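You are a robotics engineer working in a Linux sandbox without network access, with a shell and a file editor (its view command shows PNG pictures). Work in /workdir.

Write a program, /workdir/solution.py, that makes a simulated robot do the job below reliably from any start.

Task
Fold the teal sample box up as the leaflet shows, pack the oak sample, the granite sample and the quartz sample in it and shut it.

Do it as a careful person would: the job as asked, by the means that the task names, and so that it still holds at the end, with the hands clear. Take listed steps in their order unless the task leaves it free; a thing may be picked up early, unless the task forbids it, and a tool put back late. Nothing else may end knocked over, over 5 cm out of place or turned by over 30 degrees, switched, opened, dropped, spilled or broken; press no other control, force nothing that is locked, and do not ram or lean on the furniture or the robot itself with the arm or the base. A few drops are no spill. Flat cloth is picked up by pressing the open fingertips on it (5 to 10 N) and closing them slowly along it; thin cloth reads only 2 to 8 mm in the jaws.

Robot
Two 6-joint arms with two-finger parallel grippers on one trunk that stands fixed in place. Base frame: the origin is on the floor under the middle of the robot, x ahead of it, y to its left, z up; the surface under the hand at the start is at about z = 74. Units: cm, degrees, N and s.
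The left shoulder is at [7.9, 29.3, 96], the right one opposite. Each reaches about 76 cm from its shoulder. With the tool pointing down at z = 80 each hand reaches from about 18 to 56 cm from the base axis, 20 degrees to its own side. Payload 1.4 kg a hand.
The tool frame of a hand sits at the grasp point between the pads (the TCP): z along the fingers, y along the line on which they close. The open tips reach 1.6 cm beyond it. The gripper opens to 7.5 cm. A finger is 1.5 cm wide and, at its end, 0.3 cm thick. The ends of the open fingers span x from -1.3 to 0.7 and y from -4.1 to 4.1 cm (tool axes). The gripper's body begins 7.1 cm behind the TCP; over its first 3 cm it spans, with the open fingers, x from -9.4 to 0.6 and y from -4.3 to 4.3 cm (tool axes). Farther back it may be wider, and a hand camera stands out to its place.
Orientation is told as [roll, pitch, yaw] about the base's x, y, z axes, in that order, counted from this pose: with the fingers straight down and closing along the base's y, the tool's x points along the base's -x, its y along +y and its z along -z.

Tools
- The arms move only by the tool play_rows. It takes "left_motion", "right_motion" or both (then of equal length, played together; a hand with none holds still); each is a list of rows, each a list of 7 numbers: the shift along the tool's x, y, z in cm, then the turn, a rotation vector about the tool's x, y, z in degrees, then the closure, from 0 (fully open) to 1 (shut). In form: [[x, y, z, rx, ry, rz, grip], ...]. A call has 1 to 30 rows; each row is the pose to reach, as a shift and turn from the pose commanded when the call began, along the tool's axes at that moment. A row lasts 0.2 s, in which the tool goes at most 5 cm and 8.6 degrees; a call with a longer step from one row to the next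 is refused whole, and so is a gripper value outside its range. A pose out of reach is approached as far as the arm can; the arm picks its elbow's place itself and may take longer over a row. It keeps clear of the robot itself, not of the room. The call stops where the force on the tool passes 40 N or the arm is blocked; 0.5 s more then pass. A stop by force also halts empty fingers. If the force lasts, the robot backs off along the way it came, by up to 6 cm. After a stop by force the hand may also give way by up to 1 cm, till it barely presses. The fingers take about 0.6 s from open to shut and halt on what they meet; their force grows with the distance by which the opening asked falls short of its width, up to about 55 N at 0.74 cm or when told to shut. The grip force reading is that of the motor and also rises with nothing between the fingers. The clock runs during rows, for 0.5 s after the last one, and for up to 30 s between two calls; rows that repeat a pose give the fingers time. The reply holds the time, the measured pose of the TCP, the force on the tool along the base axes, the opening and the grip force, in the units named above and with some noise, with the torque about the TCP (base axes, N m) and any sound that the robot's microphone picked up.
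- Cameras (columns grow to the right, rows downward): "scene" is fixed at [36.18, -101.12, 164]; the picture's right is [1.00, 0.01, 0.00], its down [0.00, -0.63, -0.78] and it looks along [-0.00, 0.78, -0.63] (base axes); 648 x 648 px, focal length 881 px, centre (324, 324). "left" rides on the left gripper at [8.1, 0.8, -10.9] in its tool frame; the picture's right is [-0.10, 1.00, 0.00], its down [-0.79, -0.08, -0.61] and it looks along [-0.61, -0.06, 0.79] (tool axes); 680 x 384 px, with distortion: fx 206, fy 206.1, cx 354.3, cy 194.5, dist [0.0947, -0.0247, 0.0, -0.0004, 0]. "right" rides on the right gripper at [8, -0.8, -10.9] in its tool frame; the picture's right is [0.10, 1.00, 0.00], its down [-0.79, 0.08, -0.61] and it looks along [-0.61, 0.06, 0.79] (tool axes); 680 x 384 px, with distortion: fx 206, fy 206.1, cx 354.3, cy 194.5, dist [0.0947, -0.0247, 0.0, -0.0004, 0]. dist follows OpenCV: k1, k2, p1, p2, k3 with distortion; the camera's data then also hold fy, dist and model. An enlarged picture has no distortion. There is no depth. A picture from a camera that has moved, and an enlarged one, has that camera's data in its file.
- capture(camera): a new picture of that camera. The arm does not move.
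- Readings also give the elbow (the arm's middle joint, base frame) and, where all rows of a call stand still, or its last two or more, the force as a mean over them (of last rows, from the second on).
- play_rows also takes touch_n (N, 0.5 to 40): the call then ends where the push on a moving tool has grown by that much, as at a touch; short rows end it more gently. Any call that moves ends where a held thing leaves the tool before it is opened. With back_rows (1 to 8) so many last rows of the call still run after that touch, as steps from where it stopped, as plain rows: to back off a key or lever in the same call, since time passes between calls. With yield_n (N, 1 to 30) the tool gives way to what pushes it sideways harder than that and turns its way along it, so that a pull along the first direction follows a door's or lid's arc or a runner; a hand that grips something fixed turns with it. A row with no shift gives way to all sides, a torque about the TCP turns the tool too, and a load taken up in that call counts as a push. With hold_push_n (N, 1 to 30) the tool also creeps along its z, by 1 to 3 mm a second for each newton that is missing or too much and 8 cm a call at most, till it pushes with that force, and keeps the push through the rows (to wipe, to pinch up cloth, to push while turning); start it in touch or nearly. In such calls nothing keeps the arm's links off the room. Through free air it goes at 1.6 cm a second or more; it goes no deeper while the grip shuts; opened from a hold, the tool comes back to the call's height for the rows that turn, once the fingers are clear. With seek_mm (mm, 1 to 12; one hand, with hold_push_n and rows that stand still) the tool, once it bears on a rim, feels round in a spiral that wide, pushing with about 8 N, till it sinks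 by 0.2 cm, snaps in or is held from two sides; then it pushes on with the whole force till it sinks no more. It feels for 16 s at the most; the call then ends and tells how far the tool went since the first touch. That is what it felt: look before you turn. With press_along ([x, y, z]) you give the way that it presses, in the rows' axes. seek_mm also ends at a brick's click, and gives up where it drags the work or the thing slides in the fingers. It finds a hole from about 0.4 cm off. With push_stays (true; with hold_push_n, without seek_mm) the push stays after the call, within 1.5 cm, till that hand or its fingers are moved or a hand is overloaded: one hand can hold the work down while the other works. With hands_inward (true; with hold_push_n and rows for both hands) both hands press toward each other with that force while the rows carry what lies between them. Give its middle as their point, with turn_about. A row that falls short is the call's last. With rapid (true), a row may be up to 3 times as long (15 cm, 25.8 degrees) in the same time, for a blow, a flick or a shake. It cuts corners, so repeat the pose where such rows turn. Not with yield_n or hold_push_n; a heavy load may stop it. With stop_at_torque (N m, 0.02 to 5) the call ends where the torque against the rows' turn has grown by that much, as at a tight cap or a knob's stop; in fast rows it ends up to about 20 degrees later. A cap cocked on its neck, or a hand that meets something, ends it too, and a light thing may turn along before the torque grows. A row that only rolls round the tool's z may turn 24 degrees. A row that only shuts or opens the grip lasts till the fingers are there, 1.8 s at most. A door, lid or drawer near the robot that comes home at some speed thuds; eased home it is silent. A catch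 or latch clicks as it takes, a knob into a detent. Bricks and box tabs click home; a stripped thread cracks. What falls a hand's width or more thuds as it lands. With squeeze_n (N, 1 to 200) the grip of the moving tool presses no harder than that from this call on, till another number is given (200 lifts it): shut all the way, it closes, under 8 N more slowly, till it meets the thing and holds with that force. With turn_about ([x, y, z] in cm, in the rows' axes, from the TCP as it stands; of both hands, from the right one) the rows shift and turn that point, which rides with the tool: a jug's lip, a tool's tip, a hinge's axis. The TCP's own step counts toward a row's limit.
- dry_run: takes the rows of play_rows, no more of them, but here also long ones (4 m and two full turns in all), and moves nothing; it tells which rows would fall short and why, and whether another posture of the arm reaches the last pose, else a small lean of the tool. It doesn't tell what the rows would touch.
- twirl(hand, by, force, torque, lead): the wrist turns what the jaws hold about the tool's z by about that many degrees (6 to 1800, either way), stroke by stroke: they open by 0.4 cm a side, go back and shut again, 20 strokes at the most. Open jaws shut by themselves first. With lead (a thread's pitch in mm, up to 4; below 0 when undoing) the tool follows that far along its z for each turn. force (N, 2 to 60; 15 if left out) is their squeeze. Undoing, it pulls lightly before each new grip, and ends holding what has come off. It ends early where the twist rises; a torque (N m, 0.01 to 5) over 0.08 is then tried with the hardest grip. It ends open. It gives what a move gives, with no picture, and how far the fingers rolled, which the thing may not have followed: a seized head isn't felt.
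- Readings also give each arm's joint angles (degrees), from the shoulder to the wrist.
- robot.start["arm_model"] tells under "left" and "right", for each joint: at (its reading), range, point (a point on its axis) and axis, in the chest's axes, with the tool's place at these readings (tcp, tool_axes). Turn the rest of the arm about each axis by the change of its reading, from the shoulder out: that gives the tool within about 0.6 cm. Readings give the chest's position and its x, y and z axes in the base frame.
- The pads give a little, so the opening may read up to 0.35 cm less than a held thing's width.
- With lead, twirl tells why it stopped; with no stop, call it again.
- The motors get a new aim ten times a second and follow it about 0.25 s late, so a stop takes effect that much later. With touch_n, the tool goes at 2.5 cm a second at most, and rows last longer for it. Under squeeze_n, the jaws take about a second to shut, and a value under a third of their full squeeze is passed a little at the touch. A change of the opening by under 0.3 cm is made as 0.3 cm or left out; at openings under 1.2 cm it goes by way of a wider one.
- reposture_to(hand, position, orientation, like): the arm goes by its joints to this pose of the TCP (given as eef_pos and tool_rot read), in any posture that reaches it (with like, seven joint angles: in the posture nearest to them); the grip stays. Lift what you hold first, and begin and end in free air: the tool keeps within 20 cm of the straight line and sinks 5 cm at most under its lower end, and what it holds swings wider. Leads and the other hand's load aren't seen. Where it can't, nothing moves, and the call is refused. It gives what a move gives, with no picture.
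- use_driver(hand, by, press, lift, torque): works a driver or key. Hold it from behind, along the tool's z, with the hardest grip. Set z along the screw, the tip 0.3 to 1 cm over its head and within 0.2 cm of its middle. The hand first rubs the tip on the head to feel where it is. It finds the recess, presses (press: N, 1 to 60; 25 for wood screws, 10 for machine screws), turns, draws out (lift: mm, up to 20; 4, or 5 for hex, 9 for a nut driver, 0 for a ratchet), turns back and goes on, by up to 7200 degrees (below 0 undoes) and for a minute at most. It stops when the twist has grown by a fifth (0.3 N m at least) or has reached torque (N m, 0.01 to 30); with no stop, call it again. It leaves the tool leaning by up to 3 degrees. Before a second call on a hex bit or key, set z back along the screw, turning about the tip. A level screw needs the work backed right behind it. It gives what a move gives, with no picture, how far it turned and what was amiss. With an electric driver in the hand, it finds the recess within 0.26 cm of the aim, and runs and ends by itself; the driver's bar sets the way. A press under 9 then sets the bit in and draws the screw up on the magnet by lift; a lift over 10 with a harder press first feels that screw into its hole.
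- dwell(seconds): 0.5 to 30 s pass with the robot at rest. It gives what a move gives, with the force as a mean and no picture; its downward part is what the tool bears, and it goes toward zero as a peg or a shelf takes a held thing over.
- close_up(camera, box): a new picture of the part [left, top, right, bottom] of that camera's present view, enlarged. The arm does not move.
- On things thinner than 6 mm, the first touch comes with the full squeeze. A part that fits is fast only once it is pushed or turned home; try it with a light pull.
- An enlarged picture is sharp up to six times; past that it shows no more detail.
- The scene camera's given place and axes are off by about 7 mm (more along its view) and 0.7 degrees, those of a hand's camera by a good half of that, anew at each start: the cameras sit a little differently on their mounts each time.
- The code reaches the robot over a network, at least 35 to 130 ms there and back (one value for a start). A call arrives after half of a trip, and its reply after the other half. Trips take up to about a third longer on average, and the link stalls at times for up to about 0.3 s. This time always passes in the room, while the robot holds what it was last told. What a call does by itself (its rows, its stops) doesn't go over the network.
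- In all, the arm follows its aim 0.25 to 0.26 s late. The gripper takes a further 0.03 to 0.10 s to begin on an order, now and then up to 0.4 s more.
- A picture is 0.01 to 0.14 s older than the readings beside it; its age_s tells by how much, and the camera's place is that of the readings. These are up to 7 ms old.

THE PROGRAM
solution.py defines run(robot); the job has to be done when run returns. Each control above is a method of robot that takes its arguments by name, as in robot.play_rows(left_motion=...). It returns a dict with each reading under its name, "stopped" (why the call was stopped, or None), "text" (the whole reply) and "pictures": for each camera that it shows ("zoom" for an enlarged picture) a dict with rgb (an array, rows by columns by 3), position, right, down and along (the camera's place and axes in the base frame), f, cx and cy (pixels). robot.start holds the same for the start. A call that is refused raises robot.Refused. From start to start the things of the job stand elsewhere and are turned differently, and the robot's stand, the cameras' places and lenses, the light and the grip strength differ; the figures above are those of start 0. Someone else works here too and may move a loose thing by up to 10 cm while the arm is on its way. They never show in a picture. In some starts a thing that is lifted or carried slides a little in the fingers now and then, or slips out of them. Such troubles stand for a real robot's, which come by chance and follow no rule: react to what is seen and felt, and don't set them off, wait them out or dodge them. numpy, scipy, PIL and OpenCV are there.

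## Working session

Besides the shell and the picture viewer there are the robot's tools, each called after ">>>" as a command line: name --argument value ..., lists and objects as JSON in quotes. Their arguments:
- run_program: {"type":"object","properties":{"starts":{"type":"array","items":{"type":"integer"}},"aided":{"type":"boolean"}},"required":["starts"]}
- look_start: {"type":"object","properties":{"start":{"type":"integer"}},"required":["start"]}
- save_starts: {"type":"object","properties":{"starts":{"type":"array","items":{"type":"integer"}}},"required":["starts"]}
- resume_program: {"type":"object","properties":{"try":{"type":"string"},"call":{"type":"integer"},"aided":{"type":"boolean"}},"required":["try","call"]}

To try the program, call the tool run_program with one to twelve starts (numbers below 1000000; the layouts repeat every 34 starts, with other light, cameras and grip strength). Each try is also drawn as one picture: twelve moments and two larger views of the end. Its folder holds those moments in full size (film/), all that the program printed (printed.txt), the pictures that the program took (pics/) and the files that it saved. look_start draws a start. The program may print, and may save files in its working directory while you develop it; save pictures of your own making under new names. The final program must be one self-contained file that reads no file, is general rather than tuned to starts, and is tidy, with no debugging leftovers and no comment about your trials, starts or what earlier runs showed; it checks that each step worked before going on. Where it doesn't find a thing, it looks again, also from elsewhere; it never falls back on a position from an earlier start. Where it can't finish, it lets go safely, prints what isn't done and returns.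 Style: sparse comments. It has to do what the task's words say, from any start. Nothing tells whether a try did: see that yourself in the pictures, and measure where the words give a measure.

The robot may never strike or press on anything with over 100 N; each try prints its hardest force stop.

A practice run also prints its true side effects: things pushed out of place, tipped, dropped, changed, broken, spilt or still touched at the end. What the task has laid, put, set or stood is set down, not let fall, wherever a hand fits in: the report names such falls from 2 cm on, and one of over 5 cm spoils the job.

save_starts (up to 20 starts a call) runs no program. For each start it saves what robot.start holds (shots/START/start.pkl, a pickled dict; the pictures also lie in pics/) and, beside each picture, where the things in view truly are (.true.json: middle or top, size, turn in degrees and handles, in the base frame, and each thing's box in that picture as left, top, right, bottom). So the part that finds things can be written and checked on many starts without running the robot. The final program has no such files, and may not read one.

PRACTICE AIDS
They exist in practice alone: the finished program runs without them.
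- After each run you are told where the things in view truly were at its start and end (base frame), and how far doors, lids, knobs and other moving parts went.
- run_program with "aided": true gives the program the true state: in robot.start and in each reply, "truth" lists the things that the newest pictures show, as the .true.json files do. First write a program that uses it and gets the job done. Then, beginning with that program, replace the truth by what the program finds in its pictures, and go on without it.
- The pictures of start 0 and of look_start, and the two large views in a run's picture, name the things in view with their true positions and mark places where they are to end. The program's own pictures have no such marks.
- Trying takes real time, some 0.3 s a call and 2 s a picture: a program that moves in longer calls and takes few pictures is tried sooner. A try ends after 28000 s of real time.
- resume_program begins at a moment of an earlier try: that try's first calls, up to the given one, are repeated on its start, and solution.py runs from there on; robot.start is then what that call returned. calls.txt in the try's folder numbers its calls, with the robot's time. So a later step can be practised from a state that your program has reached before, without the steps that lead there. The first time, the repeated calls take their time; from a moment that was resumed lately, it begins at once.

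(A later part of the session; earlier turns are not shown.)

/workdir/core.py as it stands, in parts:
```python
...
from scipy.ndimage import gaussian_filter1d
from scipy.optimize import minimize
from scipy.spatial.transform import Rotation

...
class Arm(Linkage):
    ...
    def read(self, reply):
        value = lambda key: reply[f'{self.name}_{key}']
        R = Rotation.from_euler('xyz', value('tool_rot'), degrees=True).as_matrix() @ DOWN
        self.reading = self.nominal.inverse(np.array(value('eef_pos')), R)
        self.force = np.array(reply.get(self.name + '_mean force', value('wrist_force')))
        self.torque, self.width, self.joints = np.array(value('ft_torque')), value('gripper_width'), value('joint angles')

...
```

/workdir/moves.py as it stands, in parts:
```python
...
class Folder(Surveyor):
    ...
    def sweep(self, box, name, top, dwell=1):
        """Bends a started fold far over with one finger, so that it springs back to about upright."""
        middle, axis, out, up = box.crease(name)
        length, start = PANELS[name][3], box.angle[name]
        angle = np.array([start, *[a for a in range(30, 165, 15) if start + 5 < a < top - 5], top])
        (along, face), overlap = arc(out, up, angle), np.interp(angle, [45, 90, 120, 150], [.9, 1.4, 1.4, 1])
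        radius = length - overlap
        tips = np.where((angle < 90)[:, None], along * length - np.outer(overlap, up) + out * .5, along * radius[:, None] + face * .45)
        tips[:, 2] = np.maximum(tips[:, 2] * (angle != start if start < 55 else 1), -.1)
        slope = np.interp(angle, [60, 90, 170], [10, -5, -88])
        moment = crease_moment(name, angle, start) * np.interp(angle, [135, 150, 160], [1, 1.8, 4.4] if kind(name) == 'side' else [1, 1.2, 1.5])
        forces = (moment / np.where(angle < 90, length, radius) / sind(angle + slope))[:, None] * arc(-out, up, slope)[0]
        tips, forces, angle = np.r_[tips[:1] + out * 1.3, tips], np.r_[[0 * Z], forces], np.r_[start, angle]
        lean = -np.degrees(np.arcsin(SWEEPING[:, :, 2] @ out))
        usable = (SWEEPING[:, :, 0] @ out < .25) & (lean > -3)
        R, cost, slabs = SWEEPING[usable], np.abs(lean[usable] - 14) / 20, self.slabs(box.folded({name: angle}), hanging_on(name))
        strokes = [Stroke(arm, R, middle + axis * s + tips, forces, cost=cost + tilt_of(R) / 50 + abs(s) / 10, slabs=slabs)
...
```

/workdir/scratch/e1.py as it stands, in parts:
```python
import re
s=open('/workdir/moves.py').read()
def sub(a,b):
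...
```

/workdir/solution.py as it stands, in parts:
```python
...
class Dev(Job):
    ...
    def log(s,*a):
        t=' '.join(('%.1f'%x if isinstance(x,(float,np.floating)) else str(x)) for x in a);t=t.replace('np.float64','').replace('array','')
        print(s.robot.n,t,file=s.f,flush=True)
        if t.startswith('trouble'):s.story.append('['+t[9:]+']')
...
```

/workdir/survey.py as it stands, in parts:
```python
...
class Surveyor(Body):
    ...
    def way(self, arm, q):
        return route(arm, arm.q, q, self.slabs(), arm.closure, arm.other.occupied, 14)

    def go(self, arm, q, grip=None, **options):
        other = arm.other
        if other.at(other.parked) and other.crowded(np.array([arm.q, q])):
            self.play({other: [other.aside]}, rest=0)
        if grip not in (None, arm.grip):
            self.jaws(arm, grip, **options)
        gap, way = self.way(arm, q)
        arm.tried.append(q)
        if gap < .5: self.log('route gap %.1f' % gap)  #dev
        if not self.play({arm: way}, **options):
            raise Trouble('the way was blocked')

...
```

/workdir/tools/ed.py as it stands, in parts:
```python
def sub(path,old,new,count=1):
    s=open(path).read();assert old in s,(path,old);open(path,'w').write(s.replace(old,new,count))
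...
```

```bash
cd /workdir; python - <<'E'
import sys; sys.path.insert(0,'tools')
from ed import sub
sub('core.py','from scipy.optimize import minimize\n','')
sub('survey.py',"        gap, way = self.way(arm, q)\n        arm.tried.append(q)\n        if gap < .5: self.log('route gap %.1f' % gap)  #dev\n","        way = self.way(arm, q)[1]\n        arm.tried.append(q)\n")
sub('moves.py','if start < 55 else 1','if start < 42 else 1')
E
grep -n "minimize" core.py box.py sight.py room.py arms.py survey.py moves.py packing.py job.py; python tools/build.py; python scratch/unused.py solution.py; python -c "exec(open('solution.py').read()); print('loads')"; grep -nE 'self\.(log|tell|peek|mark|seen)\b|truth|#dev|open\(|print' solution.py; sed -n 415,720p solution.py
```

```text
def run 1839
undefined set()
self attrs undefined set()
loads
1844:        print('The box is folded, packed and shut.')
1846:        print('Not done:', trouble)

# ---- Seeing the box

APEX = np.array([[.45, -3.98, 1.6], [.45, 3.98, 1.6]])
ARM_SPREAD = np.array([.7, .6, .6, 3, 3, 2, 1.2, 1.2, 1, .35, .35, .35, .45, .45, .45])


class View:
    """A picture without distortion and the true pose of its camera."""

    def __init__(self, picture, arm=None):
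        self.rgb, self.f, self.centre = picture['rgb'], picture['f'], np.array([picture['cx'], picture['cy']]) - .5
        self.arm, self.given, self.slip, self.width = arm, camera_pose(picture), np.zeros(6), arm and arm.width
        self.spread = np.repeat([.08, .2] if arm else [1, .8], 3)
        if arm:
            R = self.given[1] @ arm.mount[1].T
            self.reading = arm.nominal.inverse(self.given[0] - R @ arm.mount[0], R)
        self.place()
        self.smooth = cv2.GaussianBlur(self.rgb.astype(np.float32), (0, 0), .7)
        self.light = self.smooth.sum(-1)
        tint = self.smooth @ np.float32([-2, 1, 1]) / (self.light + 12)
        usual = np.median(self.light[tint > .3]) if (tint > .3).mean() > .01 else np.median(self.light) / 2
        self.teal = np.clip(tint / .4, -.3, 1)
        scale = self.f / (18 if arm else self.at[2] - TABLE + 30)
        dark = cv2.morphologyEx(((self.light < .6 * usual) & (tint < .18)).astype(np.uint8), cv2.MORPH_OPEN, disc(.6 * scale))
        self.hidden = cv2.dilate(dark, disc(.3 * scale + 3)).astype(np.float32)

    def place(self):
        """Sets the camera's pose; returns how it moves with the arm's errors."""
        (self.at, self.R), moves = self.given, None
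        if self.arm:
            p, R, points, axes = self.arm.chain(self.reading + self.arm.offset)
            at, turned = self.arm.lens()
            self.at, self.R, none = p + R @ at, R @ turned, np.zeros((3, 3))
            moves = np.block([[np.radians(np.cross(axes, self.at - points)).T, np.eye(3), R, none], [axes.T, none, none, R]])
        self.at, self.R = self.at + self.slip[:3], turn(self.slip[3:]) @ self.R
        return moves

    def pixels(self, points):
        d = (points - self.at) @ self.R
        depth = np.maximum(d[..., 2], 1e-3)
        return self.centre + self.f * d[..., :2] / depth[..., None], depth

    def rays(self, pixels):
        return np.concatenate([(pixels - self.centre) / self.f, np.ones(pixels.shape[:-1] + (1,))], -1) @ self.R.T


def disc(size):
    return cv2.getStructuringElement(cv2.MORPH_ELLIPSE, (int(size) | 1,) * 2)


def sample(layer, pixels, outside=0):
    return cv2.remap(layer, pixels.astype(np.float32), None, cv2.INTER_LINEAR, borderValue=outside)


def cast(box, origin, rays):
    """Depth and tealness of the box along rays."""
    shape, rays = rays.shape[:-1], rays.reshape(-1, 3).astype(np.float32)
    depth, teal = np.full(len(rays), 1e3), np.zeros(len(rays))
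    for p in BLANK:
        R, t = box.frame(p.name)
        normals = (p.normals @ R.T).astype(np.float32)
        speed = normals @ rays.T + 1e-12
        when = (p.offsets - normals @ (origin - t)).astype(np.float32)[:, None] / speed
        enter = np.where(speed < 0, when, 0)
        first = enter.max(0)
        hit = np.flatnonzero((first > 0) & (first < np.where(speed > 0, when, 1e3).min(0)) & (first < depth))
        depth[hit], teal[hit] = first[hit], p.colours[enter[:, hit].argmax(0)]
    return depth.reshape(shape), teal.reshape(shape)


def edges(box, view, span, pieces=BLANK):
    """The cut edges in view: points, their panels, normals, how far off the picture shows them, and how surely."""
    frames = [(p, *box.frame(p.name)) for p in pieces]
    points = np.concatenate([t + p.rim @ R.T for p, R, t in frames])
    along = np.concatenate([p.along @ R.T for p, R, t in frames])
    names = np.concatenate([[p.name] * len(p.rim) for p in pieces])
    pixels, depth = view.pixels(points)
    seen = (depth > 3) & (sample(view.hidden, pixels[None], 1)[0] == 0)
    seen &= cast(box, view.at, view.rays(pixels))[0] > depth - .15
    points, along, names, depth = points[seen], along[seen], names[seen], depth[seen]
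    if not len(points):
        return points, names, points, depth, depth, depth
    across = np.cross(along, points - view.at)
    across /= norm(across)[:, None]
    step = np.maximum(span / 8, .5 * depth / view.f)
    pixels = view.pixels(points[:, None] + across[:, None] * (np.arange(-14, 15) * step[:, None])[..., None])[0]
    windows = lambda a: np.lib.stride_tricks.sliding_window_view(a, 13, 1)
    model = gaussian_filter1d(cast(box, view.at, view.rays(pixels[:, 5:-5]))[1], 1.2)[:, 3:-3]
    real = windows(gaussian_filter1d(sample(view.teal, pixels), .8))
    hidden, marked = windows(sample(view.hidden, pixels, 1)).max(-1) > .5, np.ptp(model, axis=1) > .35
    model, real = model - model.mean(-1, keepdims=True), real - real.mean(-1, keepdims=True)
    match = dot(real, model[:, None]) / np.sqrt((dot(real, real) + .03) * (dot(model, model) + .01)[:, None])
    rows, best = np.arange(len(points)), np.argmax(match - hidden - .1 * np.linspace(-1, 1, 17) ** 2, 1).clip(1, 15)
    a, b, c = (match[rows, best + i] for i in (-1, 0, 1))
    offset = (best - 8 + np.clip((c - a) / np.maximum(2 * (2 * b - a - c), 1e-3), -1, 1)) * step
    due = marked * ~hidden[:, 8] / (1 + (depth / view.f / .12) ** 2)
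    return points, names, across, offset, due * np.clip((b - .55) * 4, 0, 1) * ~hidden[rows, best], due


def fit(box, views, spans, loose, shift=2., fingertips=None):
    """Fits the box to the views, and with fingertips the arms' errors too. Returns it and each panel's share of edges found."""
    arms = list(fingertips or ())
    spread = np.r_[shift, shift, 3 * shift, [loose.get(name, 1e-3) for name in HINGES], np.tile(ARM_SPREAD, len(arms)),
                   np.concatenate([view.spread for view in views])]
    first = 3 + len(HINGES)
    slips = first + 15 * len(arms)
    start = np.r_[box.pose, list(box.angle.values()), np.zeros(len(spread) - first)]
    x = np.concatenate([start[:first], *(arm.errors for arm in arms), *(view.slip for view in views)])
    for span in spans:
        J, offsets, weights, dues, owners = [], [], [], [], []
        for i, view in enumerate(views):
            moves = view.place()
            points, names, across, offset, weight, due = edges(box, view, span)
            about = lambda at: np.radians(np.cross(points - at, across))
            rows = np.zeros((len(points), len(x)))
            rows[:, :3] = np.c_[across[:, :2], about(box.frame('floor')[1])[:, 2]]
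            for k, name in enumerate(HINGES):
                middle, axis = box.crease(name)[:2]
                rows[:, 3 + k] = about(middle) @ axis * np.isin(names, [n for n in HINGES if name in lineage(n)])
            camera = rows[:, slips + 6 * i:slips + 6 * i + 6] = -np.c_[across, about(view.at)]
            if view.arm in arms:
                rows[:, first + 15 * arms.index(view.arm):][:, :15] = camera @ moves
            for collection, part in zip((J, offsets, weights, dues, owners), (rows, offset, weight, due, names)):
                collection.append(part)
        J, offsets, weights, dues, owners = map(np.concatenate, (J, offsets, weights, dues, owners))
        H, g = np.diag(spread ** -2.), (start - x) / spread ** 2
        for k, arm in enumerate(arms):
            at, axes = arm.lens()
            for apex, ray in zip(APEX, fingertips[arm]):
                across = np.cross(np.eye(3), axes @ ray) / .03
                rows = np.zeros((3, len(x)))
                rows[:, first + 15 * k + 9:][:, :6] = np.c_[across, np.radians(np.cross(apex - at, across))]
                H, g = H + rows.T @ rows, g + rows.T @ across @ (apex - at)
        step = 0 * x
        for width in (1, .5, .25, .2, .2):
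            w = weights / (1 + ((offsets - J @ step) / (width * span)) ** 2) / (span / 2) ** 2
            step = np.linalg.solve(H + J.T @ (J * w[:, None]), g + J.T @ (w * offsets))
        x = x + step
        box = Box(x[:3], zip(HINGES, x[3:first]))
        for k, arm in enumerate(arms):
            arm.errors = x[first + 15 * k:][:15]
        for i, view in enumerate(views):
            view.slip = x[slips + 6 * i:][:6]
            view.place()
    found = weights * (np.abs(offsets - J @ step) < .15)
    shares = {name: (found[owners == name].sum() + .5) / (dues[owners == name].sum() + 1) for name in PANELS}
    return box, {**shares, 'all': found.sum() / (dues.sum() + 10), 'score': 1.5 * found.sum() - dues.sum() / 2}


def scan(box, views, states, span=.7):
    """The box with that set of fold angles, of those given, whose edges show best in the views."""
    moving = [p for p in BLANK if set(lineage(p.name)) & set(states[0])]

    def shown(trial):
        found = [edges(trial, view, span, moving)[3:] for view in views]
        return sum(weight @ np.exp(-(2.5 * offset / span) ** 2) - .25 * due.sum() for offset, weight, due in found)
    return max([box] + [box.folded(state) for state in states], key=shown)


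def find_fingertips(views):
    """Rays, in the camera's axes, to the tips of the open fingers, which stay dark and grey in all the views."""
    view = views[0]
    light = np.percentile([sum(np.minimum(a / np.median(a), 1) for a in (v.light, np.ptp(v.smooth, axis=-1))) for v in views], 75, axis=0)
    at, axes = view.arm.mount
    rays = []
    for d in (APEX - at) @ axes:
        size = int(1.8 * view.f / d[2])
        x, y = np.maximum(view.centre + view.f * d[:2] / d[2] - size, 0).astype(int)
        part = light[y:y + 2 * size, x:x + 2 * size]
        dark = part < (np.median(part[:size // 3]) + np.percentile(part[-4:], 10)) / 2
        labels = cv2.connectedComponents(dark.astype(np.uint8))[1]
        rows, columns = np.nonzero(labels == np.bincount(labels[-1][dark[-1]]).argmax())
        top = rows < rows.min() + .08 * view.f / d[2]
        ray = np.r_[([x + columns[top].mean(), y + rows.min() - .5] - view.centre) / view.f, 1]
        rays.append(ray / norm(ray))
    return rays


# ---- Seeing the table and what lies on it

SAMPLES = 'oak', 'granite', 'quartz'
SAMPLE = np.array([5, 2.3, 1])
LEAFLET_LEAN, LEAFLET = 36, np.array([.4, 21, 16.4])
FINGER_HULL = np.array([(x, y, z) for x, z, thick in ((1, 2, .6), (-1, 2, .6), (1, -5.2, 2.8), (-10, -4.5, 2)) for y in (-.3, thick)])


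def ramp(value, low, high):
    return np.clip((value - low) / (high - low), 0, 1).astype(np.float32)


def table_colour(views):
    pixels = np.concatenate([view.smooth[::4, ::4].reshape(-1, 3) for view in views]) + 4
    r, g, b = np.log(pixels).T
    return np.median(pixels[(r - b > .12) & (np.abs(g - (r + b) / 2) < .12) & (g > np.percentile(g, 25))], 0)


def materials(view):
    """How much each pixel of a hand's picture looks like each material."""
    if not hasattr(view, 'materials'):
        r, g, b = np.log((view.smooth + 4) / view.arm.table_colour).transpose(2, 0, 1)
        teal = ramp(view.teal, .4, .8)
        plain = ramp(np.abs(g - (r + b) / 2), .25, .15) * (1 - teal)
        oak, grey, bright = ramp(r - b, .18, .35) * plain, ramp(b - r, .12, .24) * plain, ramp(g, -.3, .1)
        clear = np.ones_like(teal)
        p, R = view.arm.forward(view.reading + view.arm.offset)
        for side in (1, -1):
            outline = view.pixels(p + (FINGER_HULL + Y * view.width / 2) * [1, side, 1] @ R.T)[0]
            cv2.fillConvexPoly(clear, cv2.convexHull(outline.astype(np.int32)), 0)
        view.materials = dict(teal=teal, oak=oak, grey=grey, granite=grey * (1 - bright), quartz=grey * bright,
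                              table=plain - oak - grey, clear=clear)
    return view.materials


def evidence(views, material, points, unseen=.3):
    """How much the points look like a material, judged mostly by the steep views."""
    total, weight = .005 * unseen, .005
    for view in views:
        pixels, layers = view.pixels(points)[0], materials(view)
        share = sample(layers['clear'], pixels) * ((view.at[2] - points[..., 2]) / norm(points - view.at)) ** 4
        total, weight = total + share * sample(layers[material], pixels), weight + share
    return total / weight


def placed(points, poses):
    poses = np.asarray(poses, float)
    return points @ np.swapaxes(turn(Z, poses[..., 2]), -1, -2) + (poses * [1, 1, 0])[..., None, :]


def rectangle(half_length, half_width, height, count=7):
    s, t = np.linspace(-1, 1, count), np.linspace(-.6, .6, count // 2)
    return np.c_[np.r_[grid(s, (-1, 1)), grid((-1, 1), t)] * [half_length, half_width], np.full(2 * len(s) + 2 * len(t), TABLE + height)]


def search(views, pattern, poses, step, turning):
    """The pose in which a pattern of (weight, material, points) fits the views best, and its score."""
    def scores(poses):
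        return sum(weight * evidence(views, material, placed(points, poses)).mean(-1) for weight, material, points in pattern)
    found, near = [], grid(*[(-1, -.5, 0, .5, 1)] * 3) * [1, 1, turning]
    poses = poses[np.argsort(-scores(poses))]
    while len(poses) and len(found) < 6:
        pose, poses = poses[0], poses[1:][norm(poses[1:, :2] - poses[0, :2]) > 5 * (len(found) > 1) - 1]
        for size in step * .55 ** np.arange(5):
            score = scores(pose + size * near)
            pose = pose + size * near[score >= score.max() - 1e-3].mean(0)
        found.append((score.max(), pose))
    return max(found, key=lambda f: f[0])


def find_sample(views, name, poses, step=2, foot=0):
    top, around = rectangle(4.75, 2.05, foot + 2), rectangle(7, 4.3, foot + 1)
    pattern = [(.6, name, top), (.3, name, rectangle(3, 1, foot + 2, 5)), (.3, 'oak' if name == 'oak' else 'grey', top - 1.8 * Z),
               (-.5, name, rectangle(5.6, 2.9, foot + 2)), (.4, 'table', around), (.4, 'teal', around)]
    return search(views, pattern, poses, step, 10)


def find_leaflet(views):
    """The middle of its foot and the way it leans."""
    face = lambda up, across: grid(up, across) @ [[sind(LEAFLET_LEAN), 0, cosd(LEAFLET_LEAN)], Y] + TABLE * Z
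    foot, ends = np.linspace(-20, 20, 13), (.5, 1.5, 2.5, 4)
    pattern = [(1, 'grey', face([.7], foot)), (-1, 'grey', face([0], foot) - 1.2 * X), (.5, 'grey', face(ends, (-20.3, 20.3))),
               (-.5, 'grey', face(ends, (-22, 22))), (-1, 'table', face((3, 7, 11), foot[1::2]))]
    return search(views, pattern, grid(np.arange(40, 90, 1.5), np.arange(-40, 41, 4), np.arange(-32, 33, 4)), 3, 2)


def find_table_edge(views):
    x = np.arange(16, 46, .5)
    points = grid(x, np.arange(-44, 45, 2), [TABLE]).reshape(len(x), -1, 3)
    votes = (evidence(views, 'table', points, 0) - evidence(views, 'grey', points, 0)).mean(1)
    return x[np.argmin(np.cumsum(votes) - votes)] - .25


def find_places(views):
    """Poses in which a sample would lie well on the table."""
    places = grid(np.arange(24, 62, 3), np.arange(-63, 64, 3), (0, 90))
    around = placed(rectangle(7, 4.5, 0), places)
    return places[(evidence(views, 'table', around, 0) + evidence(views, 'teal', around, 0)).mean(-1) > .85]


def spread_over(box, spots=grid(np.arange(-13, 14, 3.25), np.arange(-17, 32, 3), [0]), rims=True):
    inner = [box.point(p.name, *spots[(spots @ p.normals.T < p.offsets).all(1)].T) for p in BLANK if p.teal]
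    return np.concatenate(inner + [box.point(p.name, *p.rim[::4].T) for p in BLANK if rims])


def find_box(views, box, poses):
    return box.moved(search(views, [(1, 'teal', spread_over(box.moved([0, 0, 0]), rims=False))], poses, 3, 4)[1])


# ---- Moving


def leaning(tilts, yaw_step=20):
    """Tool rotations: every yaw, leaning every way by the given angles."""
    leans = [turn(heading(a), t) for t in tilts for a in range(0, 360 if t else 1, 30)]
    return (np.array(leans)[:, None] @ turn(Z, np.arange(0, 360, yaw_step)) @ DOWN).reshape(-1, 3, 3)


def tilt_of(R):
    return np.degrees(np.arccos(np.clip(-R[..., 2, 2], -1, 1)))


def bulge(R, toward, depth):
    """How far the lowest centimetres of the shut fingers stand out from their tip in a direction."""
    points = OUTLINE @ np.swapaxes(R, -1, -2)
    return np.where(points[..., 2] < depth, dot(points, toward[..., None, :]), 0).max(-1)
```

```bash
cd /workdir; timeout 150 python mock.py 5 | tail -1
```

```text
5 ok 24s cr-ls cr-rs sw-rs sw-ls tu-rfe (38,0,-8) tu-lfe cr-iw ro- tu-lbe (36,-3,-5) tu-rbe cr-lw sw-lw cr-rw sw-rw cr-f sw-f carry-oak carry-granite trouble: the finger slid off the quartz sample dr-q carry-quartz li- sh-
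```

```bash
cd /workdir; cp solution.py old/clean_103.py
```

```text
(no output)
```

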